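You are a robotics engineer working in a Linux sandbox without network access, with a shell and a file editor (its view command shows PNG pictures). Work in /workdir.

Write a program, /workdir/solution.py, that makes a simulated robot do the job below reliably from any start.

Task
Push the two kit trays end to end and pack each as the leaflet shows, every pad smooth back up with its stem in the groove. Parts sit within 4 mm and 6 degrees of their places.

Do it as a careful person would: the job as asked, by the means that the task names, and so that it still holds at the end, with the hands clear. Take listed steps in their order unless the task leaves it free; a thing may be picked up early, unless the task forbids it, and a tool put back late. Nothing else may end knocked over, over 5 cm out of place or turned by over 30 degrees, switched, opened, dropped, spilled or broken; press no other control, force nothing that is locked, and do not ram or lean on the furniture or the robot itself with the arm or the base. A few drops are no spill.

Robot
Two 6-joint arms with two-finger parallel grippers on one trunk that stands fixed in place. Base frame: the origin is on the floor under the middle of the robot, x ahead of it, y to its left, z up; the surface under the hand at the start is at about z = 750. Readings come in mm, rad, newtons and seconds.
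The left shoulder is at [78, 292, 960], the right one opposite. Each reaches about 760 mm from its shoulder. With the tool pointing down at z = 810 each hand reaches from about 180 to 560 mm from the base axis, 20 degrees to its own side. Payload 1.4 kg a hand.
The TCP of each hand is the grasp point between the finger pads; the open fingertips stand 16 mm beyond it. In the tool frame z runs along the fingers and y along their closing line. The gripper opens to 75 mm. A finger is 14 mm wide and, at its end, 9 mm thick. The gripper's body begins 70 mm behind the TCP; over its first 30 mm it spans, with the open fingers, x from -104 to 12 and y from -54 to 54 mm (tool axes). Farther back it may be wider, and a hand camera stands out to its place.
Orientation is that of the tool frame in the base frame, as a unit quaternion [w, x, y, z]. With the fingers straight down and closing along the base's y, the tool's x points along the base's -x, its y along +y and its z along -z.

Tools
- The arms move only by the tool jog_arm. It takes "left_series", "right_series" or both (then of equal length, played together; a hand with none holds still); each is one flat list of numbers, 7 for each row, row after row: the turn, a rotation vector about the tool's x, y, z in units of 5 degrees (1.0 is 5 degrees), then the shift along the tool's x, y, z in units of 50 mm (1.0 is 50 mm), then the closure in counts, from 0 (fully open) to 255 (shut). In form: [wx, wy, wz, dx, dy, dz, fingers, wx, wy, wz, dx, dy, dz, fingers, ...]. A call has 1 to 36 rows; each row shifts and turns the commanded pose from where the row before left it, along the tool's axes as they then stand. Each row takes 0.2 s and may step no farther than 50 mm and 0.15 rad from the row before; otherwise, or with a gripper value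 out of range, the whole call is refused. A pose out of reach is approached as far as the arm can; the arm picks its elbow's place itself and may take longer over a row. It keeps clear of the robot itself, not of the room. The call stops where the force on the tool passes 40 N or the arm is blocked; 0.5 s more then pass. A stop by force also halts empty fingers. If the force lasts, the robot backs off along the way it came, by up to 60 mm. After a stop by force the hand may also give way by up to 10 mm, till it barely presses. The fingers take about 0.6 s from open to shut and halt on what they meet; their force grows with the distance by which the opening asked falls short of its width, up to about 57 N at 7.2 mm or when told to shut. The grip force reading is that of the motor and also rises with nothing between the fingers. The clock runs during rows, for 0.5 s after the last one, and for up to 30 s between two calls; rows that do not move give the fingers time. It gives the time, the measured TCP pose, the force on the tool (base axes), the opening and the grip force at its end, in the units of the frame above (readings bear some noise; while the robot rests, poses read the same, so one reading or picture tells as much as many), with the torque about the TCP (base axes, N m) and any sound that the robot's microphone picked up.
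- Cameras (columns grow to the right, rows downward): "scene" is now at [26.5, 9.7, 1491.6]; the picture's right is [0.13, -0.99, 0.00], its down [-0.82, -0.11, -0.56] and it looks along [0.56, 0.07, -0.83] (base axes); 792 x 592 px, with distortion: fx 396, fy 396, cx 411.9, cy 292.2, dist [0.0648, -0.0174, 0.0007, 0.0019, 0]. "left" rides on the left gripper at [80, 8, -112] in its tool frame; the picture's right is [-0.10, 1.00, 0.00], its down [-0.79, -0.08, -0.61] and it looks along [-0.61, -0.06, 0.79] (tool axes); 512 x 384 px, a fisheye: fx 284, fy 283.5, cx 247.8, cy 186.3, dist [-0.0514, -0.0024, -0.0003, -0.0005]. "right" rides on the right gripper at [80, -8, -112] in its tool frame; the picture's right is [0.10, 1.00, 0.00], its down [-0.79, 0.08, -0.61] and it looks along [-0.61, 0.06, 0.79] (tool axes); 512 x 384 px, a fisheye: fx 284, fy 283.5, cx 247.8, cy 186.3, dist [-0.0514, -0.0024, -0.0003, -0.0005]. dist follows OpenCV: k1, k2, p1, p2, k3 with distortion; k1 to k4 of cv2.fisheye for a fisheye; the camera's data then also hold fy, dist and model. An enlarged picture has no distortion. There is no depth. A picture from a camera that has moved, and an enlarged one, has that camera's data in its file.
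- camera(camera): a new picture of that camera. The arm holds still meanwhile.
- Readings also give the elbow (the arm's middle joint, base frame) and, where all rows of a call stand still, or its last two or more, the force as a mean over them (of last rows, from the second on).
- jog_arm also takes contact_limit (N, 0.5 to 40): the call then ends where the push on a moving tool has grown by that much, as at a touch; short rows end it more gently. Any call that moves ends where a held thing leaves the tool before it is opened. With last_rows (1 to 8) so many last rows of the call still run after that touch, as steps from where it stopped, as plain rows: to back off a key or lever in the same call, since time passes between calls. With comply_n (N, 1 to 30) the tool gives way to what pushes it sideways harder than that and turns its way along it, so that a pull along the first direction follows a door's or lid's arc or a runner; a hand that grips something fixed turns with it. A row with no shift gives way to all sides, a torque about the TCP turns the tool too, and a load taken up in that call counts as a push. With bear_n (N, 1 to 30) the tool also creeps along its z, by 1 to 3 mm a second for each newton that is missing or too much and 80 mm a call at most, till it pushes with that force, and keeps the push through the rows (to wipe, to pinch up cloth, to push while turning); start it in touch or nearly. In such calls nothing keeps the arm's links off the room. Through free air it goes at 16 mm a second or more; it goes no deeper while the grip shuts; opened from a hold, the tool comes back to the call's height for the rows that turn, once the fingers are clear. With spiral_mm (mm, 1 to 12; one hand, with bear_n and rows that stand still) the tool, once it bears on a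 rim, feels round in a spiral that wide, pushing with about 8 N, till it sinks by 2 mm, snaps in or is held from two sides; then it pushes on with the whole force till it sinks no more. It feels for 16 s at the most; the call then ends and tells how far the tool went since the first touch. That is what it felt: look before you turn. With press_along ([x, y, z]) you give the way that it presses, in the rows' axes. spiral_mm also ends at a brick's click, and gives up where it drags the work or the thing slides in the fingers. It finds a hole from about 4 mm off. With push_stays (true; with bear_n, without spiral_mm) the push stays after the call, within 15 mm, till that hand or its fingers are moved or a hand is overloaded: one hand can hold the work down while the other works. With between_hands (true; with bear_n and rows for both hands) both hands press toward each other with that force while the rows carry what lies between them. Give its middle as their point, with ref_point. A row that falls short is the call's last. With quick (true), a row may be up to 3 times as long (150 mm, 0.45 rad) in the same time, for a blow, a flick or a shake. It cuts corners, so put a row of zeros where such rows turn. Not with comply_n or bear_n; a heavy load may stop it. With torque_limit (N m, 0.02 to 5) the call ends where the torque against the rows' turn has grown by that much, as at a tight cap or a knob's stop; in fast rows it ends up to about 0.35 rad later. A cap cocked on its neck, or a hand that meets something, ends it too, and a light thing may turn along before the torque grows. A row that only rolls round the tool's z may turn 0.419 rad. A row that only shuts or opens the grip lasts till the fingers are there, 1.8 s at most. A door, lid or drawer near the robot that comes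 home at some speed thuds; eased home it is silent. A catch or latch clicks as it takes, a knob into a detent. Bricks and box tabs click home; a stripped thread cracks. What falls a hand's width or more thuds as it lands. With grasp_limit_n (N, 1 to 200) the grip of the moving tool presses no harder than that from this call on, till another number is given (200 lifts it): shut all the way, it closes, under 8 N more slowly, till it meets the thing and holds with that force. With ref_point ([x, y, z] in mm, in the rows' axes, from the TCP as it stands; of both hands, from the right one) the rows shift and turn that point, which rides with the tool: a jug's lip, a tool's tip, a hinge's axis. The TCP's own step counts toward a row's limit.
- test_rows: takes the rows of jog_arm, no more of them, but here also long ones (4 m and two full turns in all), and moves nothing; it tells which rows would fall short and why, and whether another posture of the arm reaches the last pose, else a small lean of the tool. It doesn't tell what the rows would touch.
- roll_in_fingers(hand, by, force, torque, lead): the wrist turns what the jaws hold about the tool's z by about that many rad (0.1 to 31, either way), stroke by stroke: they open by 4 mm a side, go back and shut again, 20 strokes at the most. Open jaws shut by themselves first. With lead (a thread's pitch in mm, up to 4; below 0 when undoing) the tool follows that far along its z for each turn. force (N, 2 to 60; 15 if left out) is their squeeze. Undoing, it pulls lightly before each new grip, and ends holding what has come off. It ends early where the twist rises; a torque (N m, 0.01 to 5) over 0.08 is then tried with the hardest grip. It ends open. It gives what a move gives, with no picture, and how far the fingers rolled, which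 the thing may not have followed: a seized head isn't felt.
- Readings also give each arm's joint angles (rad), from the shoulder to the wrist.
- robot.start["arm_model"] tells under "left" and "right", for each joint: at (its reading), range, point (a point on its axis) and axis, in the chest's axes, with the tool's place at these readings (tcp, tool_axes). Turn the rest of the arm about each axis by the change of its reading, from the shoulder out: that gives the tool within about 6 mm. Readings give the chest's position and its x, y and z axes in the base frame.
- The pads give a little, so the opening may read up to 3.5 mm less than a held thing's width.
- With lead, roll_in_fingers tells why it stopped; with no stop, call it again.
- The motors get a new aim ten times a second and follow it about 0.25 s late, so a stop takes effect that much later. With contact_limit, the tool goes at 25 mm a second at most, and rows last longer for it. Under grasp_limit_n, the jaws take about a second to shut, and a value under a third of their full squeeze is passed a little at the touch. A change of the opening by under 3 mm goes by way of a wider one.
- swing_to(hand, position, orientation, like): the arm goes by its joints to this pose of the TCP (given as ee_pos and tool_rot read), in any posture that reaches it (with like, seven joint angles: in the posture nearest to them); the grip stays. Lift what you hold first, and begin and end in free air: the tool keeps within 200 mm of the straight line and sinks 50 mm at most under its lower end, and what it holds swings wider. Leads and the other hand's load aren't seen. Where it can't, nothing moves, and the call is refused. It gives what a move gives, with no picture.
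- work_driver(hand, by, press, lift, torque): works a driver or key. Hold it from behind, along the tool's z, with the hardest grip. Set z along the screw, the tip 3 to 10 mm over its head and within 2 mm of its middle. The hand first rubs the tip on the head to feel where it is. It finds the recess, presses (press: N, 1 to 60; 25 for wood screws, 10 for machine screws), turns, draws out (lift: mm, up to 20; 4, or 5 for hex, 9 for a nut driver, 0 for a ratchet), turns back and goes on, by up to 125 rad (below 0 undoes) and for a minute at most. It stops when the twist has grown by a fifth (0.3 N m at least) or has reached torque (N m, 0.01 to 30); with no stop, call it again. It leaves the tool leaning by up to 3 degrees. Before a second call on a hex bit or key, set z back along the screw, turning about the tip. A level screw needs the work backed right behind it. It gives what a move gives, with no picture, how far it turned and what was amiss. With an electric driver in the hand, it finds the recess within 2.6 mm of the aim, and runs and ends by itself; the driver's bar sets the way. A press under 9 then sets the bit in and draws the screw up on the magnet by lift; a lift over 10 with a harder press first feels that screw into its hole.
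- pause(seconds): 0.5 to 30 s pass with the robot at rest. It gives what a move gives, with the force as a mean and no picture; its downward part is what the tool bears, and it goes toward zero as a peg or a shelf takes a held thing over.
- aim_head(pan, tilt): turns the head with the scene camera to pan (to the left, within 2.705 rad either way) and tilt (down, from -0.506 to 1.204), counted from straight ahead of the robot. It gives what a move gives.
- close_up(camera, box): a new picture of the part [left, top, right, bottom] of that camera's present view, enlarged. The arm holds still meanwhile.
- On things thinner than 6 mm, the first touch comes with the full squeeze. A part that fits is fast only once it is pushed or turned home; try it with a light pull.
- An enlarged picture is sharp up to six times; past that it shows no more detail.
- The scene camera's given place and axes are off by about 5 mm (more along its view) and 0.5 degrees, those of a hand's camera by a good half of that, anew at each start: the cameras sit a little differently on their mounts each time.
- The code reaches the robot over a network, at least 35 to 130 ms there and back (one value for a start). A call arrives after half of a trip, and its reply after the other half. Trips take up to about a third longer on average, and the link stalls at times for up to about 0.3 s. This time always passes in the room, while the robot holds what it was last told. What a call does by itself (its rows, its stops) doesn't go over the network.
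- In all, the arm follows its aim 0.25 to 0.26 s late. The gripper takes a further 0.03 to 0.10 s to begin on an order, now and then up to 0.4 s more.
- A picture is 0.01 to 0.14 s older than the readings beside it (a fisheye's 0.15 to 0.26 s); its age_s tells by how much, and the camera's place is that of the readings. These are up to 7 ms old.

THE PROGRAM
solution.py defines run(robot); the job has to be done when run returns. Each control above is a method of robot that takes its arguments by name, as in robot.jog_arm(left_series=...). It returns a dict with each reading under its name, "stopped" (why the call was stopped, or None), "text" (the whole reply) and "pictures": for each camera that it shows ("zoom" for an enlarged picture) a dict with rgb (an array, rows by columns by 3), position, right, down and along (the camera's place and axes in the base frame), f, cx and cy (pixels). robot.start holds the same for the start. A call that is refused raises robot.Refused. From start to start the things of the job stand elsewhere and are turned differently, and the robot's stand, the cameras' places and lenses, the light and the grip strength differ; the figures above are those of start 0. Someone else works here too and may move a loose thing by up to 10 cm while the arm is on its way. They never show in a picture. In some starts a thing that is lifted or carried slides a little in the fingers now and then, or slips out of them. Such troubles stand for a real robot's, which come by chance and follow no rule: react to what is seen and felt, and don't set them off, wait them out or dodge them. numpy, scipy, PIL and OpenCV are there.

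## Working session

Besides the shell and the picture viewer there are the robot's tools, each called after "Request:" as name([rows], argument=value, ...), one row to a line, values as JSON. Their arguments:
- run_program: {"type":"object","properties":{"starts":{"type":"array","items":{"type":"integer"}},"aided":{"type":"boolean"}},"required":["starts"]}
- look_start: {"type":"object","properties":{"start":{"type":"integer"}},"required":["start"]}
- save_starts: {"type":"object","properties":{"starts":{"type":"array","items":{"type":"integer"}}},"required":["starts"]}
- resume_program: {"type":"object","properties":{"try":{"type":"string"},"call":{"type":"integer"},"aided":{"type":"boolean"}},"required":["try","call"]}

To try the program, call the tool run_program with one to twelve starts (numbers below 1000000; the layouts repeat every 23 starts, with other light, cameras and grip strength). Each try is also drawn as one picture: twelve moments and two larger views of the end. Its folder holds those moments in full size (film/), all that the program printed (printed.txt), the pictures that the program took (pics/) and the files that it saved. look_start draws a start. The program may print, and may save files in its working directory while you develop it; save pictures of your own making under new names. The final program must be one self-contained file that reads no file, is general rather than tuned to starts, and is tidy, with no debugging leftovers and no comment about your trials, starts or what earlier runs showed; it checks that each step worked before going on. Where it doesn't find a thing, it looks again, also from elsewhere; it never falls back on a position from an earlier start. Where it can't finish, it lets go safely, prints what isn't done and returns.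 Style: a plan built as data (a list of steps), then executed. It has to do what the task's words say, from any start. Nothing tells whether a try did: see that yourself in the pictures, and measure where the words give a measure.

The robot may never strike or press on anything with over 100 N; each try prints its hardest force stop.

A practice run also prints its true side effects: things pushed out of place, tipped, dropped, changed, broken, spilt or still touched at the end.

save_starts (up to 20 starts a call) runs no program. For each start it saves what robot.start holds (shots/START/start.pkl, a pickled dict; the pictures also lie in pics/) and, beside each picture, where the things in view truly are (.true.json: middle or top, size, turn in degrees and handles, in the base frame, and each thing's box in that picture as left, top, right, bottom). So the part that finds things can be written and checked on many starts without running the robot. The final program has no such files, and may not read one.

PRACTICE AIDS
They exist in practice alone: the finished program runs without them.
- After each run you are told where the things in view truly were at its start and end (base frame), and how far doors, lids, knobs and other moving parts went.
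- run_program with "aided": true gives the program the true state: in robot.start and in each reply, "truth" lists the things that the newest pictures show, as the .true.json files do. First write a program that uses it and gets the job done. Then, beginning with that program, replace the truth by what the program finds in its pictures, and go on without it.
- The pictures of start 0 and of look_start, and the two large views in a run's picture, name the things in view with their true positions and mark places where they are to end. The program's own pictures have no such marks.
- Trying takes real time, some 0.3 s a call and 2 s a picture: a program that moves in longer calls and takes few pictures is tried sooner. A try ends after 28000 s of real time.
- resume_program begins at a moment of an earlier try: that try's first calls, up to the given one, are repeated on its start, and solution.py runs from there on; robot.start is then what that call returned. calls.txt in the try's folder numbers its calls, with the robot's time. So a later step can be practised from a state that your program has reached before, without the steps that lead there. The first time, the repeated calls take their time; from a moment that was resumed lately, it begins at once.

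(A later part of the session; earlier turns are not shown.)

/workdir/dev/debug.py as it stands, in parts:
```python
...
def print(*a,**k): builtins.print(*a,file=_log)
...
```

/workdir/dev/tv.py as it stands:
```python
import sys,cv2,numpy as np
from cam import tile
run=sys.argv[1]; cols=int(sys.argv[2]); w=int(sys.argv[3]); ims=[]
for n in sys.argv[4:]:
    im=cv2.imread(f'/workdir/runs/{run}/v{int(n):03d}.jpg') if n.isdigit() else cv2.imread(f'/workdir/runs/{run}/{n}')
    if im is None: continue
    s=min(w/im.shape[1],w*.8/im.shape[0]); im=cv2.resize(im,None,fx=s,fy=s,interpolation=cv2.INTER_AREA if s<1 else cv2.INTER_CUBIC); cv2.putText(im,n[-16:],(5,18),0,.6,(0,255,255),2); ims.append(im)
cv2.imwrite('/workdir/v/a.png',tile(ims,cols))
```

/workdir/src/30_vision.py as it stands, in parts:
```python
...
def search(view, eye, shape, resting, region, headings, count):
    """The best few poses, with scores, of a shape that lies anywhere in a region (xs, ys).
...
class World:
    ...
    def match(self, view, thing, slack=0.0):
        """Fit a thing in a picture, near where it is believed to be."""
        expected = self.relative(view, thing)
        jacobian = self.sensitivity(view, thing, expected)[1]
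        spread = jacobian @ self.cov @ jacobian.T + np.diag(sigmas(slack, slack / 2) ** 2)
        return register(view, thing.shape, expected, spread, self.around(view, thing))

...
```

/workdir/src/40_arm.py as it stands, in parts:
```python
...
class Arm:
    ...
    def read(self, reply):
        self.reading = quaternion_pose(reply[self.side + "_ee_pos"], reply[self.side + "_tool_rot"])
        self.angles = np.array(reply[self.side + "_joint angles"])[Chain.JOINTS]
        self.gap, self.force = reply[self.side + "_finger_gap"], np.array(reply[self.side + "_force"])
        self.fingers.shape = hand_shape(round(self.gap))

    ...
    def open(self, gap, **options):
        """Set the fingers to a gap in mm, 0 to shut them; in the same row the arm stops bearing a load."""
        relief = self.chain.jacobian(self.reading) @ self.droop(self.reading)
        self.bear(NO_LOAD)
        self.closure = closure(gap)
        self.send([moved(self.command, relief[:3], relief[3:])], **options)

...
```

```bash
cd /workdir; cat dev/debug.py | cut -c1-220
```

```text
# ---- development only
import pickle, time, json
np.set_printoptions(precision=1, suppress=True, linewidth=200)
import builtins
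_log=open('log.txt','w',buffering=1); _moves=open('moves.txt','w',buffering=1)
def print(*a,**k): builtins.print(*a,file=_log)
def say(*a): print(*a); builtins.print(*a)
_count=[0]; _shown=[]; _T0=time.time()
def six(f): return np.round(to_six(f)/sigmas(1,1),1).tolist()
def _draw(view,items,fits):
    im=np.ascontiguousarray((255*(view.rgb/255.)**.6).astype('u1'))
    for shape,rel,others,color in fits:
        for p in edges(view,shape,rel,others)[1]: cv2.circle(im,tuple((p*16).astype(int)),12,color,-1,cv2.LINE_AA,4)
    return im
_obs=World.observe; _match=World.match; _learn=World.learn; _pic=Sight.picture
_last={}
def _picture(self,arm,points):
    v=_pic(self,arm,points)
    if v is not None: _count[0]+=1; v.n=_count[0]; v.fits=[]
    return v
def _m(self,view,thing,slack=0.0):
    f=_match(self,view,thing,slack); _last.setdefault('fits',[]).append(f); return f
def _save(view): cv2.imwrite(f'v{view.n:03d}.jpg',_draw(view,None,view.fits)[:,:,::-1],[cv2.IMWRITE_JPEG_QUALITY,88])
def _o(self,view,thing):
    _last['fits']=[]; before=self.relative(view,thing); others=self.around(view,thing)
    r=_obs(self,view,thing); f=max(_last['fits'],key=lambda f:f.share)
    print(f"  v{view.n} {view.arm.side[0] if view.arm else 's'} {thing.name}: {r} {'/'.join(f'{g.share:.2f}' for g in _last['fits'])} L{f.length:.0f} d={six(inverse(before)@(self.relative(view,thing) if r else f.pose))}"
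    view.fits.append((thing.shape,self.relative(view,thing) if r else f.pose,others,(0,255,0) if r else (255,0,0))); _save(view)
    return r
World.observe=_o; World.match=_m; Sight.picture=_picture
_admit=Sight.admit
def _a(self,thing,frame,*a):
    r=_admit(self,thing,frame,*a); print(f'  v{_count[0]} admit {thing.name} {r}',six(self.world.place(thing) if r else frame)); return r
Sight.admit=_a
_find=Sight.find
_NAME={'tray':'kit tray','post':'kit post','link':'kit link arm','pad':'kit charging pad','pouch':'kit screw pouch','cable':'kit cable bundle'}
def _true(kind,t):
    f=flat(*t['centre'],t['yaw']+(90 if kind in('tray','link','pad') else 0))@pose(-np.array(_MID.get(kind,(0,0,51)),float)); f[2,3]=KINDS[kind].heights[0]; return f
def _f(self,things,*a,**k):
    lost=_find(self,things,*a,**k); kind=things[0].kind
    if lost: say('VISION missed',len(lost),kind.name,'hand' if len(a)>1 else 'head')
    if _rb[0].truth:
        _rb[0].camera(camera='scene'); T=[_true(kind.name,t) for t in _rb[0].truth if t['name']==_NAME[kind.name]]
        for th in things:
            if th in lost or not T: continue
            f=self.world.place(th); g=min(T,key=lambda g:np.linalg.norm((g-f)[:3,3])); d=np.linalg.norm((g-f)[:3,3]); h=wrapped(heading(g)-heading(f))
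            if d>35 or abs(h)>8: say(f'VISION wrong {th.name} {d:.0f} {h:.0f}')
    if FIX and not _B[0].row and a:
        _rb[0].camera(camera='scene'); T=[_true(kind.name,t) for t in _rb[0].truth if t['name']==_NAME[kind.name]]
        for th in things:
            if th in lost: continue
            f=self.world.place(th); g=min(T,key=lambda g:np.linalg.norm((g-f)[:3,3])); d=np.linalg.norm((g-f)[:3,3]); h=wrapped(heading(g)-heading(f))
            if d>22 or abs(h)>8: say(f'VISION wrong {th.name} {d:.0f} {h:.0f}'); self.world.drop(th); lost.append(th)
        for th in lost[:]:
            for g in T:
                if all(o.shape is not th.shape or np.linalg.norm((self.world.place(o)-g)[:3,3])>22 for o in self.world.things):
                    self.world.put(th,g,sigmas((5,5,.5),(.5,.5,1))); r=self.look(None,th); say('VISION fixed',th.name,r); lost.remove(th); break
    return lost
Sight.find=_f
def calib(world):
    for k in world.blocks:
        if isinstance(k,tuple) and k[1] in('joints','mount','stand'): print('   ',k[0].side,k[1],world.value(k)/(DEG if k[1] in('joints','sag') else sigmas(1,1)))
    print('    scene',world.value('scene')/sigmas(1,1))
# ---- harness: call count, truth, saved states
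class _Robot:
    def __init__(s,r): s.r=r; s.n=0; s.start=r.start; s.Refused=r.Refused; s.truth=[]; s.t=0
    def __getattr__(s,k):
        f=getattr(s.r,k)
        def g(**kw):
            if s.n>1500: raise RuntimeError('too many calls')
            o=f(**kw); s.n+=1; s.t=o.get('time_s',s.t)
            if o.get('truth'): s.truth=o['truth']; _watch(s,k)
            if o.get('stopped'): print('  STOPPED',o['stopped'])
            for l in o.get('text','').splitlines():
                if any(w in l.lower() for w in('sound','heard','thud','click')): print('  SOUND',l[:200])
            if k=='jog_arm':
                side='left' if 'left_series' in kw else 'right'
                _moves.write(f"{s.n} t{s.t:.1f} {side[0]} rows {len(kw[side+'_series'])//7} q {np.round(o[side+'_joint angles'],2).tolist()} p {o[side+'_ee_pos']} gap {o[side+'_finger_gap']} F {o[side+'_force']} \n")
                for kk,v in o.items():
                    if kk not in _KNOWN and not kk.startswith(('left_','right_')) and 'joints allow' not in kk: print('  REPLY',s.n,kk,str(v)[:200])
            if k=='jog_arm': s.last=o
            return o
        return g
_seen={}; _KNOWN={'stopped','text','pictures','truth','time_s','chest position','chest axes','head pan, tilt'}
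def _watch(r,k):
    if k not in('camera','close_up'): return
    with open('truth.jsonl','a') as f: f.write(json.dumps([r.n,r.t,[(t['name'],t['centre'],t['yaw'],t['tilt'],t['foot_top_z']) for t in r.truth],[(a.gap,six(a.hand)) for a in _B[0].arms] if _B[0] else None])+'\n')
    for t in r.truth:
        old=_seen.setdefault(t['name'],[]); c=np.array(t['centre']); full=len(old)>=(2 if t['name'].startswith('kit') else 1)
        d=[np.linalg.norm(c-o) for o in old]
        if d and min(d)<6: old[int(np.argmin(d))]=c; continue
        if not full: old.append(c); continue
        same=[np.array(u['centre']) for u in r.truth if u['name']==t['name'] and u is not t]
        d=[x+(1e4 if any(np.linalg.norm(o-u)<6 for u in same) else 0) for x,o in zip(d,old)]; i=int(np.argmin(d))
        held=_B[0] and any(x.holder and x.kind and x.kind.name in t['name'] and np.linalg.norm(_B[0].place(x)[:3,3]-c)<60 for x in _B[0].world.things)
        if not held and not(t['name']=='kit tray' and _pushing[0]): print(f"  MOVED call {r.n} {t['name']} {old[i]} -> {c} yaw {t['yaw']} tilt {t['tilt']} z {t['foot_top_z']}")
        old[i]=c
_pushing=[0]
_G=globals(); _rb=[None]
def _names(): return {id(v):k for k,v in _G.items() if isinstance(v,(type,Shape))}
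def _dump(bench,name):
    names=_names()
    class P(pickle.Pickler):
        def persistent_id(s,o):
            if o is _rb[0]: return '@robot'
            return names.get(id(o)) if isinstance(o,(type,Shape)) and getattr(o,'__module__','')==Shape.__module__ else None
    for v in bench.sight.lenses.values(): v.rgb=v.rgb[:2,:2]; v.tones={}; v.slopes={}
    P(open(name,'wb')).dump(bench)
def _load(path):
    class U(pickle.Unpickler):
        def persistent_load(s,k): return _rb[0] if k=='@robot' else _G[k]
    b=U(open(path,'rb')).load()
    for a in b.arms:
        if not isinstance(a.load,tuple): a.load=NO_LOAD
        a.fingers.shape=hand_shape(round(a.gap))
        c=a.chain; c.twists=np.zeros((6,4,4)); c.twists[:,:3,:3]=np.cross(np.eye(3),c.axes[:,None]); c.twists[:,:3,3]=np.cross(c.points,c.axes)
    for k,ts in b.things.items():
        for t in ts: t.kind=KINDS[k]; t.__dict__.setdefault('failed_picks',[]); t.__dict__.setdefault('origin',None); t.__dict__.setdefault('fell_at',None); t.shape=KINDS[k].shape
    return b
_perform=perform; _run=run; RESUME=None; STOP=99; RETRY=False; GOON=False; FIX=False; VERB=False; ZOOM=True
def perform(bench,step):
    i=PLAN.index(step) if step in PLAN else -1; r=_rb[0]
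    _B[0]=bench
    if i==STOP: _dump(bench,f'state_{i}_{r.n}.pkl')
    if i>=STOP: return True
    _dump(bench,f'state_{i}_{r.n}.pkl'); print(f'== {i} {step.what} call {r.n} t {r.t:.0f} real {time.time()-_T0:.0f}',*(['ROW',np.array(six(inverse(beside(bench,bench.trays[0]))@bench.place(bench.trays[0])))[[0,1,5]]] i
    ok=_perform(bench,step) if RETRY else _once(bench,step)
    if not ok: say('FAILED',step.what)
    if not ok and GOON and i>2 and step.action is not pack: return True
    if not ok and GOON and i>2:
        ps=[p for p in bench.things[step.arguments[0]] if p not in bench.packed]
        for p in sorted(ps,key=lambda p:(not p.holder,p.frame is not None))[:1]:
            if p.holder: p.holder.bear(NO_LOAD); p.holder.open(75)
            bench.world.drop(p); bench.packed[p]=None
        return True
    return ok
def run(robot):
    import traceback
    try: _run2(robot)
    except Exception as e: print(traceback.format_exc()); say('CRASH',repr(e)[:100])
def _run2(robot):
    r=_rb[0]=_Robot(robot)
    if RESUME:
        _,i,n=RESUME.split('/')[-1][:-4].split('_'); r.n=int(n); b=_B[0]=_load('/workdir/runs/'+RESUME)
        for s in PLAN[int(i):]:
            if not perform(b,s): print('not done',s.what); break
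        try: b.use(None)
        except Trouble as e: print(e)
    else: _run(r)
    _report(r)
    say(f'== end call {r.n} t {r.t:.0f} real {time.time()-_T0:.0f}')
_B=[None]
_MID={'post':(7.5,0,1),'link':(0,0,8),'pad':(-11,0,4),'pouch':(0,0,15),'cable':(-.5,.8,7)}
def _tframe(k): return flat(*k['centre'][:2],750,k['yaw']+90)
def _cmp(bench,part,tray,tag='belief'):
    T=_rb[0].truth; c=carry(bench.place(part),_MID[part.kind.name]); tp=bench.place(tray)
    near=lambda name,p:min([t for t in T if name in t['name']],key=lambda t:np.linalg.norm(np.subtract(t['centre'],p)),default=None)
    t,k=near(part.kind.name+(' ' if part.kind.name in('link','cable') else ''),c),near('kit tray',tp[:3,3]+(0,0,50))
    if t and k: print(f'    {tag} {part.kind.name} true',carry(inverse(_tframe(k)),t['centre']),'belief err',carry(inverse(tp),c)-carry(inverse(_tframe(k)),t['centre']),'yaw',wrapped(t['yaw']-k['yaw']-90),'tilt',t['tilt'
def _report(r):
    if r.start.get('truth') is None and not r.truth: return
    r.camera(camera='scene'); T=r.truth; trays=[t for t in T if t['name']=='kit tray']; b=_B[0]
    for t in T:
        if t['name'].startswith('kit') and t not in trays and trays:
            k=min(trays,key=lambda k:np.hypot(*np.subtract(k['centre'],t['centre'])[:2])); p=carry(inverse(_tframe(k)),t['centre'])
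            if abs(p[0])<75 and abs(p[1])<120: print(' TRUE',t['name'][4:],'tray',k['centre'][1],p,'yaw',wrapped(t['yaw']-k['yaw']-90),'tilt',t['tilt'],'z',np.subtract(t['foot_top_z'],750))
    if ZOOM and b:
        for n,t in zip('RL',b.trays):
            if t.frame is not None: cv2.imwrite(f'end_{n}.jpg',_pic(b.sight,None,carry(b.place(t),TRAY.points)).rgb[:,:,::-1])
_lu=line_up
def line_up(bench,part,tray):
    try: return _lu(bench,part,tray)
    finally: _cmp(bench,part,tray)
_push=push
def push(bench,tray,goal,spot):
    print(f' push {tray.name} at {spot.point[:2]} way {spot.way[:2]} need {shortfall(spot,bench.place(tray),goal):.1f} from {six(bench.place(tray))}')
    _push(bench,tray,goal,spot); print(f'  -> left {shortfall(spot,bench.place(tray),goal):.1f} at {six(bench.place(tray))}')
_settle=Arm.work_to; _press=Arm.press
def _p(self,goal,**k):
    n=_rb[0].n; _press(self,goal,**k); print(f'  press {self.side[0]} x{_rb[0].n-n} {np.round(difference(self.hand,goal)/sigmas(1,1),1).tolist()} F {self.force}')
Arm.press=_p
def _s(self,goal,*a,**k):
    n=_rb[0].n
    try: return _settle(self,goal,*a,**k)
    finally: print(f'  settle {self.side[0]} x{_rb[0].n-n} {np.round(difference(self.hand,goal)/sigmas(1,1),1).tolist()}'+(f' bias {self.friction.mean[:,0]*1e3} F {self.force}' if VERB else ''))
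Arm.work_to=_s
_track=Bench.track
def _t(self,arm,thing):
    _pushing[0]=1
    try: _track(self,arm,thing)
    finally: _pushing[0]=0
    pass; print('    hand in thing',six(inverse(self.place(thing))@arm.hand@inverse(WEDGE)),'F',arm.force)
Bench.track=_t
def _once(bench,step):
    try: step.action(bench,*step.arguments); return True
    except Trouble as e:
        print('TROUBLE',e); return False
_pick=pick_up; _put=put_down; _open=Arm.open; _pack=pack
def pick_up(bench,part,grip):
    print(f' pick {part.name} {grip.arm.side} room {grip.room:.0f} at {six(bench.place(part))} grip {six(grip.pick@inverse(DOWN))}')
    _pick(bench,part,grip); a=grip.arm; print('  lifted gap',a.gap,'F',a.force,'lead',a.lead()*1e3,'bias',a.friction.mean[:,0]*1e3,'band',a.friction.mean[:,1]*1e3)
def put_down(bench,part,tray,packing):
    _cur[:]=bench,part,tray,packing.seat
    try: _put(bench,part,tray,packing)
    finally: _cur[:]=[]
_cur=[]
def _op(self,gap,**k):
    if _cur: b,p,t,s=_cur
    h=self.hand; _open(self,gap,**k)
    if _cur and _rb[0].truth: _rb[0].camera(camera='scene'); _cmp(b,p,t,'after')
    pass; print(f'  open {gap:.0f}: gap {self.gap} force {_rb[0].last[self.side+"_grasp_force"]} hand moved',np.round(difference(self.hand,h)/sigmas(1,1),1).tolist())
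Arm.open=_op
def pack(bench,kind,index):
    _pack(bench,kind,index)
    for p,t in bench.packed.items():
        if p.kind.name==kind and t is bench.trays[index]: print(' PACKED',p.name,'off',six(inverse(bench.place(t)@PACKING[kind].seat)@bench.place(p)),'tray',six(bench.place(t))); _cmp(bench,p,t,'packed')
PLAN[:]=[s._replace(action=pack) if s.action is _pack else s for s in PLAN]

_lg=let_go
def let_go(b,p,frame,spread,*a):
    t=min(b.trays,key=lambda t:np.linalg.norm((b.place(t)-b.place(p))[:3,3]))
    print('  release at',six(inverse(frame)@b.place(p)),'F',p.holder.force)
    if _rb[0].truth: _rb[0].camera(camera='scene'); _cmp(b,p,t,'before')
    _lg(b,p,frame,spread,*a)
_mf=misfit
def misfit(b,arm,p,t):
    o=_mf(b,arm,p,t); print(' MISFIT %s %.2f'%(p.kind.name,o),six(inverse(b.place(t)@PACKING[p.kind.name].seat)@b.place(p)),_tr(b,p.kind.name,t)); return o
_GOAL={'post':(-2,2.3,55),'link':(44.7,-40.5,82),'pad':(3.7,-27.8,99),'pouch':(-27.3,-76.7,84.5),'cable':(16,88,77)}
def _tr(b,kind,tray):
    r=_rb[0]
    if not r.truth: return ''
    T=r.truth; tp=b.place(tray); K=[t for t in T if t['name']=='kit tray']
    if not K: return 'no tray'
    k=min(K,key=lambda t:np.linalg.norm(np.subtract(t['centre'],tp[:3,3])))
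    ps=[(carry(inverse(_tframe(k)),t['centre'])-_GOAL[kind],t) for t in T if t['name']==_NAME[kind]]
    if not ps: return 'hidden'
    c,t=min(ps,key=lambda p:np.linalg.norm(p[0]))
    return 'true %.0f,%.0f,%.0f e%.0f y%.0f'%(*c,np.ptp(t['foot_top_z']),(t['yaw']-k['yaw']+45)%90-45)
_gp=gauge_pouch; _fp=fit_pouch; _SH=[]
def fit_pouch(views):
    o=_fp(views); _last['score']=o[2]; _last['views']=[(dict(v.__dict__,arm=None,tones={},slopes={}),t) for v,t in views]
    for v,t in views: v.fits.append((POUCH,t@o[1],[],(0,255,0))); _save(v)
    return o
def _ptrue(b,tray):
    r=_rb[0]
    if not r.truth: return ''
    r.camera(camera='scene'); T=r.truth; tp=b.place(tray)
    k=min([t for t in T if t['name']=='kit tray'],key=lambda t:np.linalg.norm(np.subtract(t['centre'],tp[:3,3])))
    ps=[(carry(inverse(_tframe(k)),t['centre']),t) for t in T if 'pouch' in t['name']]
    ps=[p for p in ps if abs(p[0][1])<118 and abs(p[0][0])<80]
    if not ps: return 'hidden'
    c,t=ps[0]; e=t['foot_top_z'][1]-t['foot_top_z'][0]; p=math.degrees(math.asin(min(e/72.5,1))-math.atan2(30,66))
    return 'true %.0f,%.0f,%.0f p%.0f y%.0f l%d'%(*(c-(-27.3,-76.7,84.5)),p,wrapped(t['yaw']-k['yaw']-90),t['tilt']-90)
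def gauge_pouch(b,arm,part,tray):
    try: o=_gp(b,arm,part,tray); p=o[0]
    except Trouble: print(' GAUGE fail %.2f'%_last.get('score',0),_ptrue(b,tray)); raise
    rel=inverse(b.place(tray))@b.place(part); s=six(rel)
    print(' GAUGE %s %.0f,%.0f,%.0f p%.1f y%.0f l%.0f'%(arm.side[0],*(carry(rel,(0,0,15))-(-27.3,-76.7,84.5)),p,s[5],s[3]),'s%.2f'%_last['score'],_ptrue(b,tray)); return o
_coax=coax
def coax(arm,spot,drag=(0,0)):
    h=_coax(arm,spot,drag); b=_B[0]; t=min(b.trays,key=lambda t:np.linalg.norm(b.place(t)[:3,3]-spot))
    if _rb[0].truth: _rb[0].camera(camera='scene')
    p=carry(inverse(b.place(t)),spot); k='pad' if p[2]>101 else 'post' if 30<p[1]<60 else 'link' if p[1]<0 else 'cable'
    print(f' COAX {k} {arm.side[0]} X{p[0]:.0f} drag {drag[0]:.0f},{drag[1]:.0f} h {h:.1f}',_tr(b,k,t)); return h
```

```bash
cd /workdir; python dev/tv.py 081_start66 2 800 186 188 192 193; ls runs/081_start66/pics | sed -n 180,196p
```

```text
193_zoom.png
195_zoom.json
195_zoom.png
202_right.json
202_right.png
203_zoom.json
203_zoom.png
206_right.json
206_right.png
207_zoom.json
207_zoom.png
215_right.json
215_right.png
216_zoom.json
216_zoom.png
217_scene.json
217_scene.png
```

View /workdir/v/a.png

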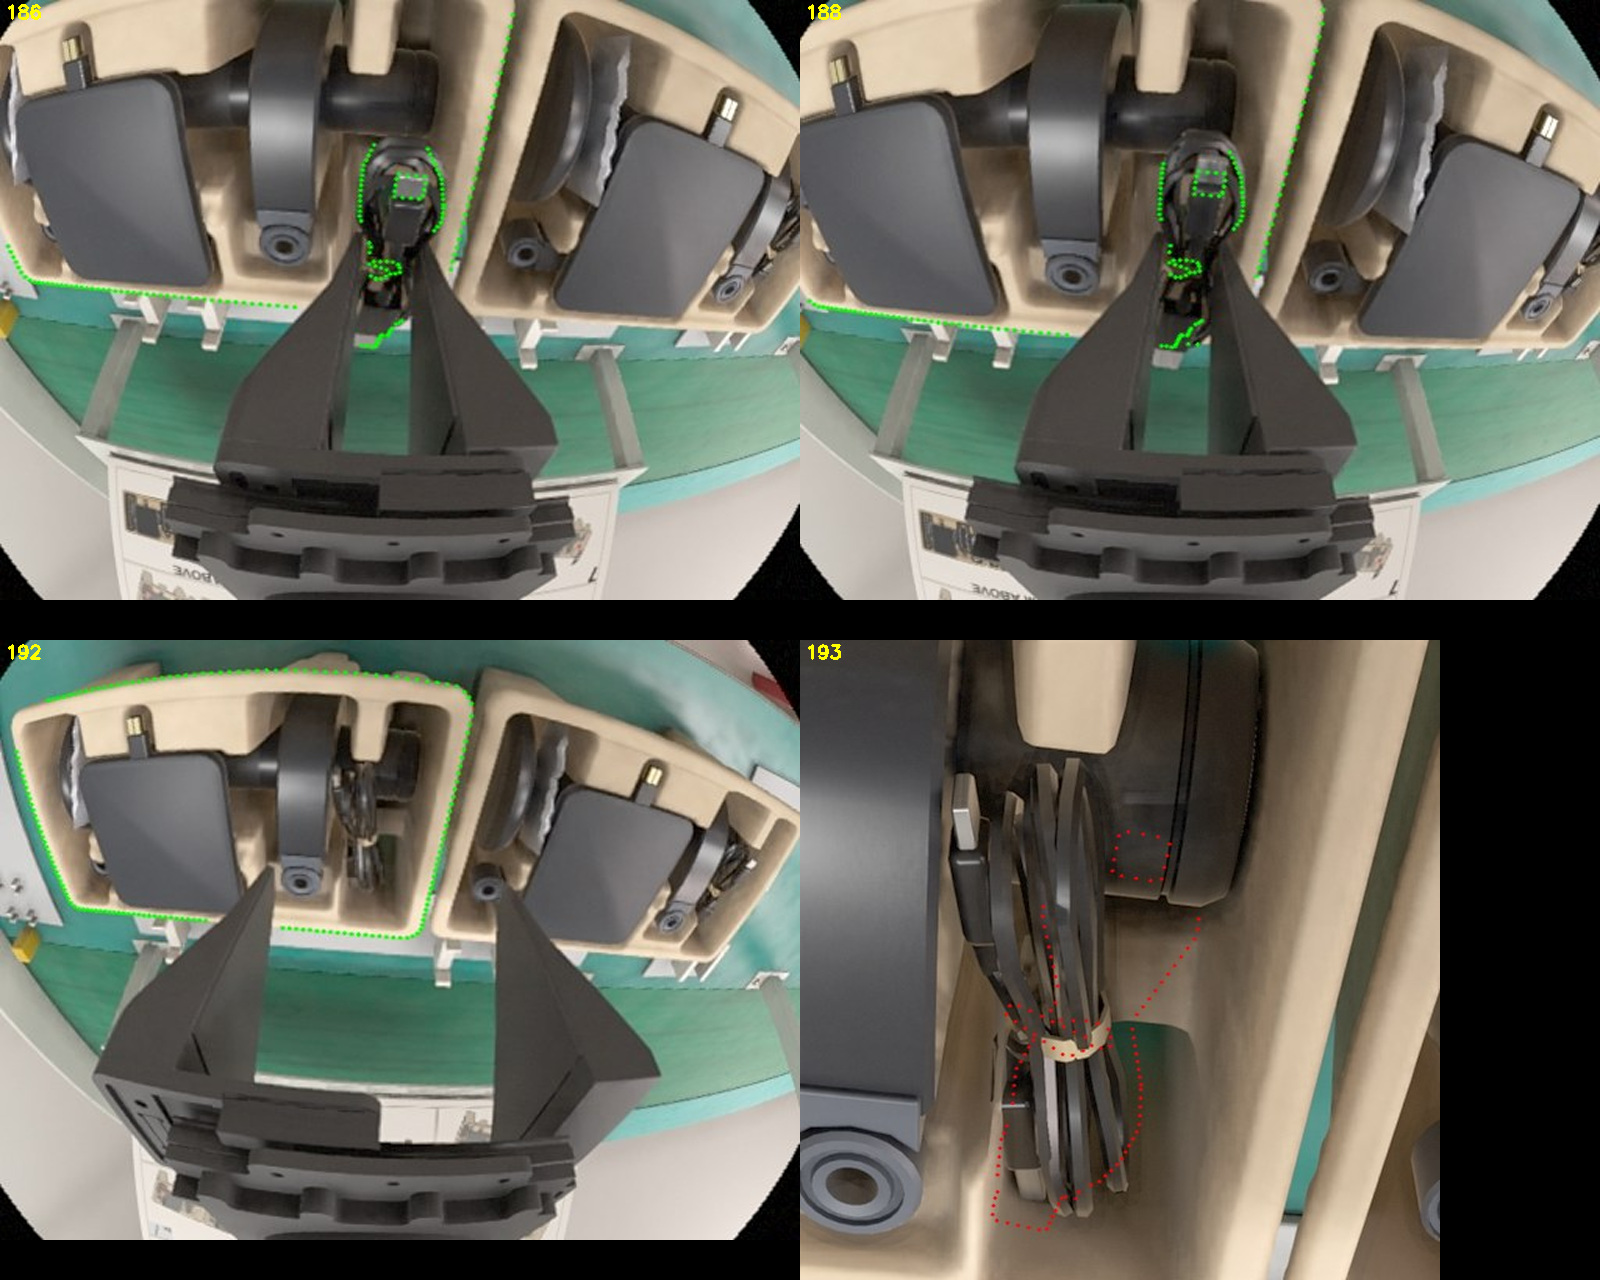

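```bash
cd /workdir; cat > dev/rc2.py <<'EOF'
import sys,glob,re,numpy as np
R=[]
for run in sys.argv[1:]:
  for d in sorted(glob.glob('/workdir/runs/%s_start*'%run)):
    L=open(d+'/log.txt').read().split('\n')
    for i,l in enumerate(L):
        if l.startswith('    before cable true'):
            t=re.search(r'true \[(.*?)\] belief err \[(.*?)\] yaw (\S+) tilt (\S+)',l); b=[float(x) for x in t.group(1).split()]
            if b[1]<60: continue
            m=[x for x in L[i:] if x.startswith(' MISFIT cable')]
            if not m or 'true' not in m[0]: continue
            u=re.search(r'true (\S+),(\S+),(\S+) e(\S+) y(\S+)',m[0])
            R.append((b[0]-16,b[1]-88,b[2],float(t.group(3)),float(t.group(4)),*map(float,u.groups()),float(m[0].split()[2]),*[float(x) for x in t.group(2).split()]))
R=np.array(R); np.set_printoptions(precision=1,suppress=True,linewidth=150)
print('rel x y z yaw tilt | end x y z e yaw | misfit | belerr')
print(R[np.argsort(R[:,1])][::int(__import__('os').environ.get('K',1))]); print(R.mean(0)); print(R.std(0))
EOF
K=2 python dev/rc2.py 077 078 079 081 2>&1 | tail -50
```

```text
numpy/_core/_methods.py:190: RuntimeWarning: invalid value encountered in subtract
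  x = asanyarray(arr - arrmean)
rel x y z yaw tilt | end x y z e yaw | misfit | belerr
[[ -4.   -1.  111.    2.   10.   -1.   -2.    0.   33.    1.    0.5   1.4   0.9  -2. ]
 [ -2.   -1.  110.   -2.    7.    1.   -1.    0.   33.   -1.    0.4   0.7   2.   -2. ]
 [ -3.   -0.5 107.    0.   11.   -3.   -2.    0.   34.    4.    0.8   1.1   0.1   0.5]
 [  1.5  -0.3 107.    0.    3.    1.   -0.    0.   33.    0.    0.5  -1.8   1.1   1. ]
 [ -1.    0.  107.   -1.    9.    0.    0.    1.   34.   -1.    0.2  -0.6   0.7   0.3]
 [ -0.5   0.3 108.   -1.    8.    1.    0.    0.   33.   -1.    0.4  -1.    0.8  -0.3]
 [  0.5   0.3 109.   -1.    9.    1.   -2.    0.   33.    1.    0.5  -0.8   0.2   0.6]
 [ -0.9   0.5 106.    0.   10.    1.   -1.    0.   33.    1.    0.5  -0.4  -0.2   1.3]
 [ -0.1   0.6 103.    1.   10.    1.    1.    0.   33.    0.    0.6  -2.   -0.2   4.6]
 [  1.6   0.7 107.    0.    9.    1.    2.    0.   33.    0.    0.8  -1.5   0.2   4.2]
 [ -0.6   0.9 109.    1.    9.    0.    1.    0.   33.    1.    0.5  -0.1   0.3   2.2]
 [ -2.    1.  108.    0.   11.    1.    1.    0.   33.    1.    0.5   0.2  -0.3   2.9]
 [ -3.    1.  108.    1.   12.    1.   -2.    1.   35.    5.    1.4   1.5   0.1   1.7]
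 [ -1.    1.  110.    0.    8.    0.    0.    0.   33.    2.    0.6   0.4   0.3  -0.1]
 [ -3.    1.  107.    0.   11.   -1.    0.    0.   33.    2.    0.7   2.   -0.6   1.7]
 [  1.4   1.3 108.    0.   11.    1.    1.    0.   33.    0.    0.4   0.3  -0.2   3.8]
 [ -1.6   1.3 107.    0.   10.    1.    1.    0.   33.    0.    0.5  -0.2  -0.4   2.2]
 [ -1.6   1.3 106.    1.   10.    0.    0.    1.   34.    1.    0.4   0.6  -0.3   2.4]
 [ -0.6   1.3 107.    1.   10.    1.    2.    0.   33.    0.    0.7   0.3  -0.9   3.2]
 [  1.4   1.3 106.   -1.   10.    1.    1.    0.   33.   -1.    0.4  -3.2  -0.7   4. ]
 [ -3.1   1.5 106.    0.    8.    0.   -2.    0.   33.    1.    0.6  -0.5  -0.2   2.1]
 [ -2.9   1.6 105.    0.   10.   -2.   -2.    1.   34.    2.    0.6   0.7  -0.8   2.9]
 [ -1.9   1.6 106.    1.   11.    1.    2.    0.   33.    1.    0.5   0.6  -0.9   2.5]
 [ -0.4   1.7 109.    0.    6.    1.    1.    0.   33.    2.    0.5  -1.   -0.1  -0.5]
 [ -1.4   1.8 107.   -1.    8.    1.   -0.    0.   33.    0.    0.5  -0.9   0.    0.7]
 [ -2.    2.  109.    2.   11.    0.   -4.    0.   34.    5.    1.4   0.3  -1.1   2.4]
 [ -5.    2.  105.    0.   14.   -1.   -2.    0.   34.    3.    0.9   0.9  -0.7   0.9]
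 [ -2.    2.  107.    0.    9.   -0.   -5.    0.   35.    7.    1.8   0.5  -0.6   1.4]
 [ -3.    2.  109.    1.    6.   -1.   -1.    1.   35.    4.    1.2   0.9  -0.5   1. ]
 [ -0.6   2.3 105.    2.   11.   -1.    1.    1.   34.    1.    0.4  -0.7  -0.9   3.6]
 [ -0.4   2.7 106.    0.   11.   -0.    2.    0.   33.    0.    0.8   1.   -1.    3.5]
 [ -2.    3.  109.    0.   11.    1.    2.    0.   33.    0.    0.8   1.4  -1.1   1.5]
 [ -0.6   3.3 110.    0.    1.   -0.   -8.    5.   45.    9.    inf  -0.1  -1.2   0.1]]
[ -0.8   1.2 107.6  -0.    8.6   0.4  -0.2   0.4  33.7   1.1   inf  -0.3  -0.1   1.7]
[1.7 1.  1.7 0.8 2.7 1.  1.9 0.9 2.  2.1 nan 1.3 0.7 1.8]
```

```bash
cd /workdir; cat dev/pq.py | head -30; for d in runs/081_start* runs/079_start*; do grep -h "GAUGE" $d/log.txt | tail -2 | sed "s/^/${d: -2} /"; done | cut -c1-100
```

```text
import sys,glob,re
for f in sorted(glob.glob(f'/workdir/runs/{sys.argv[1]}*/log.txt'),key=lambda f:int(re.findall(r'start(\d+)',f)[0])):
    out=[]
    for l in open(f):
        if re.match(r'== \d',l) and int(l.split()[1]) in (11,12,15,16,18,19): out.append('#'+l.split()[1])
        m=re.match(r' GAUGE (\w) \S+ p(\S+) y(\S+) l\S+ s\S+ ?(?:true \S+ p(\S+) y(\S+))?',l)
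        if m: out.append('%.0f'%float(m.group(2))+(f'/{m.group(4)}' if m.group(4) else '')+(f'y{m.group(5)}' if m.group(5) and abs(int(m.group(5)))>3 else ''))
        if 'GAUGE fail' in l: out.append('X')
    print(re.findall(r'start(\d+)',f)[0],*out)
63  GAUGE l 0,-2,0 p10.7 y1 l-0 s0.53 true 0,-1,2 p12 y1 l0
63  GAUGE r 0,-0,-0 p13.0 y-0 l-1 s0.57 true 0,-0,0 p13 y1 l0
64  GAUGE l -0,-0,1 p8.9 y4 l-2 s0.54 true -1,1,2 p10 y5 l-1
64  GAUGE r 0,-0,0 p11.9 y0 l-2 s0.52 true 0,1,0 p12 y1 l0
65  GAUGE l -0,-3,1 p8.7 y-1 l0 s0.52 true -0,-3,2 p10 y0 l0
65  GAUGE r 0,-1,-0 p12.4 y-1 l-2 s0.55 true 0,-0,2 p14 y0 l0
66  GAUGE l -0,0,1 p9.2 y-1 l-2 s0.53 true 1,1,2 p12 y0 l0
66  GAUGE r 0,1,-0 p12.8 y-1 l-2 s0.56 true -0,1,2 p15 y0 l0
67  GAUGE l 0,-2,-0 p12.9 y-0 l1 s0.45 true -0,-1,2 p13 y0 l0
67  GAUGE r 0,-3,0 p11.9 y-0 l1 s0.46 true -1,-3,2 p13 y0 l0
68  GAUGE l -0,-2,0 p10.2 y-0 l-1 s0.51 true 1,-1,2 p13 y1 l0
68  GAUGE r 0,-1,0 p10.7 y-1 l-1 s0.54 true -1,-0,2 p13 y-1 l0
69  GAUGE l 0,-2,-0 p12.5 y-2 l-2 s0.57 true 1,-1,2 p12 y-1 l0
69  GAUGE r -0,-0,0 p9.4 y-1 l-0 s0.53 true 1,0,2 p11 y1 l0
70  GAUGE l 0,-2,-0 p13.6 y-1 l-0 s0.50 true 0,-1,2 p15 y0 l0
70  GAUGE r 0,0,0 p11.4 y-2 l-2 s0.50 true -1,1,2 p13 y-1 l0
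71  GAUGE l -0,-3,0 p10.6 y1 l0 s0.46 true 0,-2,2 p10 y1 l0
71  GAUGE r 0,-3,0 p11.4 y1 l-0 s0.47 true 0,-3,2 p13 y1 l0
72  GAUGE l 0,-5,0 p11.0 y2 l0 s0.53 true -0,-4,2 p13 y3 l-1
72  GAUGE r -0,1,0 p9.7 y-2 l-2 s0.51 true -0,1,2 p12 y-1 l0
73  GAUGE l 0,-2,0 p11.8 y-1 l-0 s0.60 true 0,-1,2 p13 y0 l0
73  GAUGE r -0,-1,0 p10.1 y-1 l-1 s0.56 true 0,-0,2 p12 y0 l0
47  GAUGE l -0,-2,0 p10.0 y-0 l-1 s0.52 true -1,-1,2 p10 y0 l0
47  GAUGE r 0,-1,0 p11.0 y1 l-0 s0.55 true -0,0,2 p11 y2 l0
50  GAUGE r 1,0,-1 p17.0 y-1 l-1 s0.51 true 1,1,-0 p18 y0 l0
50  GAUGE r -0,1,0 p9.6 y-1 l-2 s0.55 true 0,2,2 p10 y0 l0
51  GAUGE l 0,-1,-0 p12.6 y-1 l-2 s0.56 true 1,-1,2 p13 y1 l0
51  GAUGE r -0,0,0 p10.0 y-1 l0 s0.49 true 1,1,2 p12 y1 l0
52  GAUGE r 1,-2,-0 p14.9 y-0 l-0 s0.50 true -0,-2,0 p17 y0 l0
52  GAUGE r 0,-2,-0 p13.0 y1 l-1 s0.50 true -0,-2,0 p14 y1 l0
53  GAUGE l -0,-1,0 p10.4 y-1 l0 s0.54 true 1,-1,2 p12 y0 l0
53  GAUGE r 0,0,0 p11.8 y-1 l-2 s0.39 true 1,1,2 p16 y0 l0
54  GAUGE l -0,-0,0 p10.1 y-1 l-1 s0.52 true -0,1,2 p12 y0 l0
54  GAUGE r 0,1,-0 p13.7 y-2 l-1 s0.55 true 2,1,2 p15 y-1 l0
55  GAUGE l 0,-4,0 p12.0 y1 l0 s0.48 true 0,-3,2 p12 y1 l0
55  GAUGE r -0,-0,0 p10.4 y1 l-2 s0.51 true -0,-1,2 p11 y2 l0
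56  GAUGE r 1,-1,-1 p17.4 y-1 l-1 s0.56 true -0,0,0 p19 y-1 l0
56  GAUGE r 0,-0,0 p11.2 y-0 l-1 s0.59 true -0,0,2 p13 y1 l0
57  GAUGE l 0,-1,0 p12.1 y0 l0 s0.47 true -0,-1,2 p13 y0 l0
57  GAUGE r -0,-1,0 p9.9 y0 l-0 s0.51 true -0,0,2 p10 y1 l0
60  GAUGE l 0,-1,0 p11.9 y-1 l-1 s0.52 true 1,0,2 p13 y0 l0
60  GAUGE r 0,-2,-0 p12.9 y0 l-1 s0.45 true 2,-2,0 p16 y2 l0
62  GAUGE l 0,-0,-0 p12.5 y-2 l-4 s0.52 true 1,1,2 p15 y0 l0
62  GAUGE r 0,0,0 p11.5 y-0 l-3 s0.54 true 1,1,2 p13 y1 l0
```

```bash
cd /workdir; grep -n -B12 -A6 "can't reach" runs/081_start80/log.txt | cut -c1-200 | head -60; cat src/60_trays.py
```

```text
227-  v93 r link 1: True 0.96 L160 d=[0.3, 0.9, -0.0, -0.4, -0.4, 0.2]
228-  v93 r tray 1: True 0.94 L472 d=[-1.7, 1.2, 1.3, 0.2, 0.2, 0.0]
229-  v94 s link 1: True 0.93 L172 d=[-0.5, 1.1, -1.5, 0.8, -0.5, 0.2]
230-  v94 s tray 1: True 0.93 L632 d=[0.0, -0.3, -0.0, -0.0, 0.0, -0.0]
231-    belief link true [ 42.  -41.2 144. ] belief err [ 0.7 -1.  -1.8] yaw -90.0 tilt 7 z [130. 157.]
232-  settle r x4 [0.1, 0.4, 2.1, 0.2, -0.1, 0.0]
233-  v95 r link 1: True 0.90 L160 d=[0.1, 0.0, 0.3, 0.2, -0.3, -0.1]
234-  v95 r tray 1: True 0.98 L460 d=[1.2, -0.7, 0.3, -0.1, 0.2, -0.0]
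235-  v96 s link 1: True 0.91 L204 d=[-0.1, 0.1, -0.2, -0.2, -0.2, 0.1]
236-  v96 s tray 1: True 0.93 L584 d=[0.1, -0.1, -0.0, -0.0, 0.0, -0.0]
237-    belief link true [ 40.  -42.3 121. ] belief err [ 0.6 -0.3 -0.4] yaw -90.0 tilt 2 z [113. 130.]
238-  settle r x0 [-3.6, 0.1, 1.7, 0.2, -0.6, 0.1]
239:pack a link into the left tray: the right arm can't reach there
240-  v97 s tray 2: True 0.85 L752 d=[-0.0, 0.0, -0.0, 0.0, 0.0, 0.0]
241-  v97 s tray 1: True 0.88 L752 d=[0.0, 0.1, -0.0, -0.0, -0.0, -0.0]
242-  v98 s pad 1: True 0.96 L384 d=[0.1, 0.1, -0.1, -0.1, -0.1, -0.0]
243-  v98 s pad 2: True 0.86 L318 d=[0.0, -0.0, -0.1, -0.0, -0.1, 0.0]
244-  MOVED call 237 kit link arm [417.  29. 871.] -> [ 328. -499.  764.] yaw -97.0 tilt 0 z [756.0, 772.0]
245-  v99 s link 2: True 0.95 L272 d=[0.1, -0.0, -0.1, 0.1, -0.3, 0.0]

# ---------------------------------------------------------------- pushing the trays

PITCH = 236.2
GYRATION = 90.0
SLACK = 20.0
Row = collections.namedtuple("Row", "joint turning_x")
Spot = collections.namedtuple("Spot", "point way")
SIDES = [Spot(np.array([-73.5 * sign, y, 106]), np.array([sign, 0, 0])) for sign in (1, -1) for y in (-85, 0, 85)]
ENDS = [Spot(np.array([0, -117.5 * sign, 106]), np.array([0, sign, 0])) for sign in (1, -1)]
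INNER_SIDES = [Spot(np.array([x, y, 106]), np.array([np.sign(x), 0, 0]))
               for x, y in ((-63, 49), (-32, 5), (-63, -86), (64, 89), (11.5, 12), (64, -92))]
INNER_ENDS = [Spot(np.array([0, 105 * sign, 106]), np.array([0, sign, 0])) for sign in (1, -1)]
WEDGE = pose((-3.2, 0, 0)) @ about("y", -25) @ DOWN
WEDGE_HALF = 9.0


def shortfall(spot, now, goal):
    """How far a spot of a tray still has to go along its way."""
    return (carry(goal, spot.point) - carry(now, spot.point)) @ now[:3, :3] @ spot.way


def leverage(spot):
    return np.cross(spot.point, spot.way)[2] / GYRATION


def behind(spot, now, distance):
    """The pose of the shut fingers at some distance before a spot of a tray."""
    point = carry(now, spot.point - spot.way * (WEDGE_HALF + distance))
    return flat(*point, wrapped(4 * heading(now)) / 4) @ WEDGE


def pusher(bench, tray, spot):
    """The arm that gets to a spot of a tray, if any; the nearer one is preferred."""
    now = bench.place(tray)
    start = behind(spot, now, 9)
    if bench.clearance(carry(start, np.vstack([hand_points(0), block((-7, 7), (-8, 8), (8, 16))])), tray) < 3:
        return None
    able = [arm for arm in bench.arms if min(arm.spare(start), arm.spare(raised(start, 32))) > 4]
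    return min(able, key=lambda arm: arm is not bench.nearer_arm(now[:3, 3]), default=None)


def push(bench, tray, goal, spot):
    """Push one spot of a tray with the shut fingers, until it has come far enough."""
    arm = bench.use(pusher(bench, tray, spot))
    arm.closure = 255
    arm.move(arm.within_reach(raised(behind(spot, bench.place(tray), 9), 55)))
    bench.expect(arm, tray)
    start, way = behind(spot, bench.place(tray), 9), bench.place(tray)[:3, :3] @ spot.way
    arm.settle(raised(start, 28), 2)
    arm.settle(start, 2)
    extra = 0
    for _ in range(10):
        now = bench.place(tray)
        needed = min(shortfall(spot, now, goal), 70)
        if needed < 0.6:
            break
        free = difference(behind(spot, now, 0), arm.hand)[:3] @ way
        gone = difference(arm.hand, start)[:3] @ way
        stroke = needed + max(free - 2, 0)
        arm.move(arm.within_reach(moved(start, way * (gone + stroke + extra))), pace=15, free=False)
        advance = difference(arm.hand, start)[:3] @ way - gone
        extra = np.clip(extra + min(0.8 * (stroke - advance) + (advance < 0.3), 3), 0, 14)
        slid = max(advance - free, 0) / (1 + leverage(spot) ** 2)
        bench.world.shift(tray, moved(now, way * slid, (0, 0, slid * leverage(spot) / GYRATION)),
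                          sigmas((2 + slid / 10, 2 + slid / 10, 0), (0, 0, 1 + slid / 15)))
        bench.track(arm, tray)
    back = moved(arm.hand, -5 * way)
    arm.move(back, raised(back, 25), arm.within_reach(raised(back, 55)), pace=20)


def follow_trays(bench):
    """Packed parts go where their trays go."""
    for part, tray in bench.packed.items():
        bench.world.put(part, bench.place(tray) @ PACKING[part.kind.name].seat, sigmas(2, 3))


def locate_trays(bench):
    """See afresh where the trays are, as any touch can shift them."""
    for tray in bench.trays:
        bench.world.loosen(tray, sigmas((2.5, 2.5, 0), (0, 0, 0.7)))
    bench.locate(*bench.trays)
    follow_trays(bench)


def slide(bench, tray, goal, within):
    """Push a tray to a pose, each time at the spot that helps most; goal gives that pose."""
    for pushes in range(14):
        locate_trays(bench)
        now, aim = bench.place(tray), goal()
        if max(shortfall(spot, now, aim) for spot in SIDES + ENDS) < within + 0.15 * pushes:
            return
        usual, spare = (SIDES + ENDS, []) if tray in bench.packed.values() else (SIDES + INNER_ENDS, INNER_SIDES)
        uses = [(weight * shortfall(spot, now, aim) / math.hypot(1, leverage(spot)), spot)
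                for spots, weight in ((usual, 1), (spare, 0.7)) for spot in spots]
        uses.sort(key=lambda use: -use[0])
        spot = next((spot for use, spot in uses if use > 0.5 and pusher(bench, tray, spot)), None)
        if spot is None:
            break
        push(bench, tray, aim, spot)
    raise Trouble(f"{tray.name} does not come to its place")


def spin(bench, tray):
    """Turn a tray on the spot as far as the wrist goes, with the open fingers loose in its trough."""
    def in_trough(turn, flip):
        return start @ about("z", turn) @ flat(-10, -21.7, 100, flip) @ WEDGE

    def within_reach(flip):
        turns = np.linspace(0, -heading(start) - math.copysign(SLACK, heading(start)), 20)
        return list(itertools.takewhile(
            lambda turn: min(arm.spare(raised(in_trough(turn, flip), height)) for height in (0, 32)) > 20, turns))

    start = bench.place(tray)
    arm = bench.use(bench.nearer_arm(start[:3, 3]))
    flip = max((0, 180), key=lambda each: len(within_reach(each)))
    if len(within_reach(flip)) < 2:
        raise Trouble(f"{tray.name} can't be turned where it stands")
    whole = within_reach(flip)[-1]
    arm.closure = closure(62)
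    arm.move(arm.within_reach(raised(in_trough(0, flip), 65)))
    bench.expect(arm, tray)
    start = bench.place(tray)
    arm.settle(raised(in_trough(0, flip), 32), 2)
    arm.move(in_trough(0, flip), pace=15, free=False)
    turns = np.linspace(0, whole, math.ceil(abs(whole) / 35) + 1)
    for last, turn in zip(turns, turns[1:]):
        arm.move(in_trough((last + turn) / 2, flip), in_trough(turn, flip), pace=30)
        bench.world.shift(tray, start @ about("z", turn - math.copysign(SLACK, whole)), sigmas((6, 6, 0), (0, 0, 4)))
        bench.track(arm, tray)
    loose = in_trough(wrapped(heading(bench.place(tray)) - heading(start)), flip)
    arm.move(loose, raised(loose, 30), arm.within_reach(raised(loose, 65)), pace=20)


def lay_out_row(bench):
    """Where the trays are to meet: in reach of both arms, and clear of the parts.

    A row that lies far to the right is slanted, for the left arm to get the pad there."""
    def span(*kinds):
        return np.concatenate([carry(bench.place(thing), thing.shape.points)[:, 1]
                               for kind in kinds for thing in bench.things[kind]])

    posts = max(bench.place(post)[0, 3] for post in bench.things["post"])
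    x, y = bench.place(bench.trays[1])[:2, 3]
    middle = np.clip(np.clip(y - PITCH / 2, -10, 30), span("link", "cable").max() + PITCH + 20,
                     span("pad").min() - PITCH - 17)
    slant = np.clip((middle + 10) / 8, -4, 0)
    return Row(flat(np.clip(x, posts - 190, posts - 174 + 4 * slant), middle, TABLE, slant), posts - 190)


def turn_trays(bench):
    """Bring the grooves of both trays to the robot's side."""
    bench.locate(*bench.trays)
    bench.row = bench.row or lay_out_row(bench)
    for tray, other, outward in zip(bench.trays, bench.trays[::-1], (-1, 1)):
        for _ in range(4):
            now = bench.place(tray)
            if abs(heading(now)) < 25:
                break
            y = outward * max(outward * now[1, 3], outward * bench.place(other)[1, 3] + 268)
            slide(bench, tray, lambda: flat(bench.row.turning_x, y, TABLE, heading(now)), 5)
            spin(bench, tray)
        else:
            raise Trouble(f"{tray.name} does not turn round")


def beside(bench, tray, gap=0.0):
    """Where a tray belongs, end to end with the other one."""
    index = bench.trays.index(tray)
    other = bench.place(bench.trays[1 - index])
    return flat(*other[:3, 3], heading(other)) @ pose((0, (PITCH + gap) * (2 * index - 1), 0))


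def join_trays(bench):
    """Push one tray to its place in the row, then the other up to it."""
    bench.locate(*bench.trays)
    goals = [bench.row.joint @ pose((0, side * PITCH / 2, 0)) for side in (-1, 1)]
    first = 0 if bench.place(bench.trays[0])[1, 3] > goals[0][1, 3] else 1
    second = bench.trays[1 - first]
    slide(bench, bench.trays[first], lambda: goals[first], 6)
    if np.abs(difference(beside(bench, second), bench.place(second))[:2]).max() > 15:
        slide(bench, second, lambda: beside(bench, second, 10), 5)
    slide(bench, second, lambda: beside(bench, second), 1.4)


def parting(bench):
    """How far the trays are from standing end to end, in mm."""
    return max(np.linalg.norm((beside(bench, tray) - bench.place(tray))[:2, 3]) for tray in bench.trays)


def keep_joined(bench, within):
    """Push the trays together again if they have come apart by so many mm."""
    bench.use(None)
    locate_trays(bench)
    if parting(bench) > within:
        join_trays(bench)
```

```bash
cd /workdir; cat > dev/py.py <<'EOF'
import sys,glob,re
for run in sys.argv[1:]:
  for d in sorted(glob.glob('/workdir/runs/%s_start*'%run)):
    L=open(d+'/log.txt').read().split('\n'); out={'l':[],'r':[]}; side=None
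    for i,l in enumerate(L):
        if l.startswith('== ') and 'pouch' in l: side='l' if 'left' in l else 'r'
        m=re.match(r'    (before|after) pouch true \[(.*?)\] belief err \[(.*?)\]',l)
        if m and side: out[side].append(m.group(1)[0]+'%.1f'%(float(m.group(2).split()[1])+76.7)+('(%s)'%m.group(3).split()[1] if m.group(1)=='before' else ''))
        m=re.match(r' GAUGE (\w) \S+,(\S+),\S+ p(\S+) y(\S+) l\S+ s\S+ ?(?:true \S+,(\S+),\S+ p(\S+) y(\S+))?',l)
        if m: out[m.group(1)].append(str(m.group(5)))
    print(d[-2:],'L',*out['l'],'| R',*out['r'])
EOF
python dev/py.py 079 081
```

```text
47 L b-0.3(0.3) a-0.3 -0 -0 -0 -1 -1 -1 -1 | R b-1.8(1.4) a-1.8 -2 -2 -2 -1 0 0
48 L | R
50 L b-1.8(1.) a-2.8 -3 -2 -3 -3 -3 -3 -3 | R b-0.3(1.1) a-0.3 -0 -0 1 1 1 1 2
51 L b1.2(-1.) a0.2 0 0 0 0 -1 | R b0.7(0.5) a-0.3 -0 -0 1 1
52 L b1.2(-0.4) a1.2 1 0 0 0 | R b-1.8(1.9) a-2.8 -3 -2 -2 -2 -2 -2
53 L b3.2(-0.8) a1.2 1 0 -1 -1 -1 | R b-0.7(1.3) a0.2 0 0 0 1 1
54 L b0.2(-0.2) a0.2 0 0 0 0 1 1 1 | R b0.6(0.5) a0.7 1 1 1 1
55 L b-0.8(0.) a-2.3 -3 -3 -3 -3 -3 -3 -3 | R b-0.9(1.3) a-0.9 -1 -1 -1 -1 -1
56 L b2.6(-2.3) a2.6 3 4 3 2 | R b0.6(0.2) a0.6 1 -0 -0 0 0 0
57 L b0.2(-0.2) a-1.8 -3 -2 -2 -1 -1 -1 -1 | R b-0.8(0.2) a-0.8 -1 -1 0 0 0
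60 L b0.2(1.) a1.1 1 0 0 0 | R b-0.4(0.6) a-1.4 -1 -1 -3 -2 -2
62 L b1.1(-1.) a0.2 0 1 1 | R b-1.4(1.9) a-1.4 -1 1 1 1
63 L b-1.3(0.9) a-1.3 -1 -1 -1 -1 -1 -1 -1 -1 -1 -1 | R b0.7(0.8) a-0.3 -0 -0 -0 -0 -0 -0
64 L b-1.3(0.3) a-2.3 -0 3 3 2 2 2 2 2 3 1 1 1 | R b1.7(-1.3) a-0.3 -0 1 1 1 1 1 1
65 L b-1.3(0.8) a-2.3 -3 -4 -2 -3 -3 | R b-0.3(1.) a-0.3 -0 -0 -0 -0 -0
66 L b-0.3(0.5) a-1.3 -1 1 1 -0 1 1 1 | R b1.2(-0.2) a1.2 1 1 1 1 1 1
67 L b-0.8(2.1) a-1.9 -1 -1 -1 -1 | R b-2.4(3.1) a-3.4 -3 -3 -2 -3 -3 -3
68 L b-1.3(0.6) a-1.3 -1 -1 -1 -1 -1 | R b-0.3(0.8) a-0.3 -0 -0 -0 -0 -0
69 L b-0.3(1.3) a-1.8 -2 -1 -1 -1 -1 | R b-0.3(0.4) a-0.3 -0 1 1 -0 -1 0 0 0
70 L b0.7(-0.3) a-1.3 -1 -0 -0 -0 -0 -0 -0 -0 -1 -1 -1 -1 -1 | R b1.7(-1.1) a1.7 2 2 2 1 1
71 L b-2.3(1.9) a-2.3 -3 -3 -2 -2 -2 | R b-2.3(2.8) a-4.3 -4 -4 -3 -3 -3 -3
72 L b0.0(0.1) a-3.0 -2 -2 -2 -2 -2 -3 -4 -4 -4 | R b1.1(-1.) a1.0 1 1 1 1 1
73 L b-0.3(-0.) a-0.3 -0 -0 -0 -1 -1 -1 | R b-0.3(0.6) a-1.3 -1 -0 -0 -0 -0
80 L | R
```

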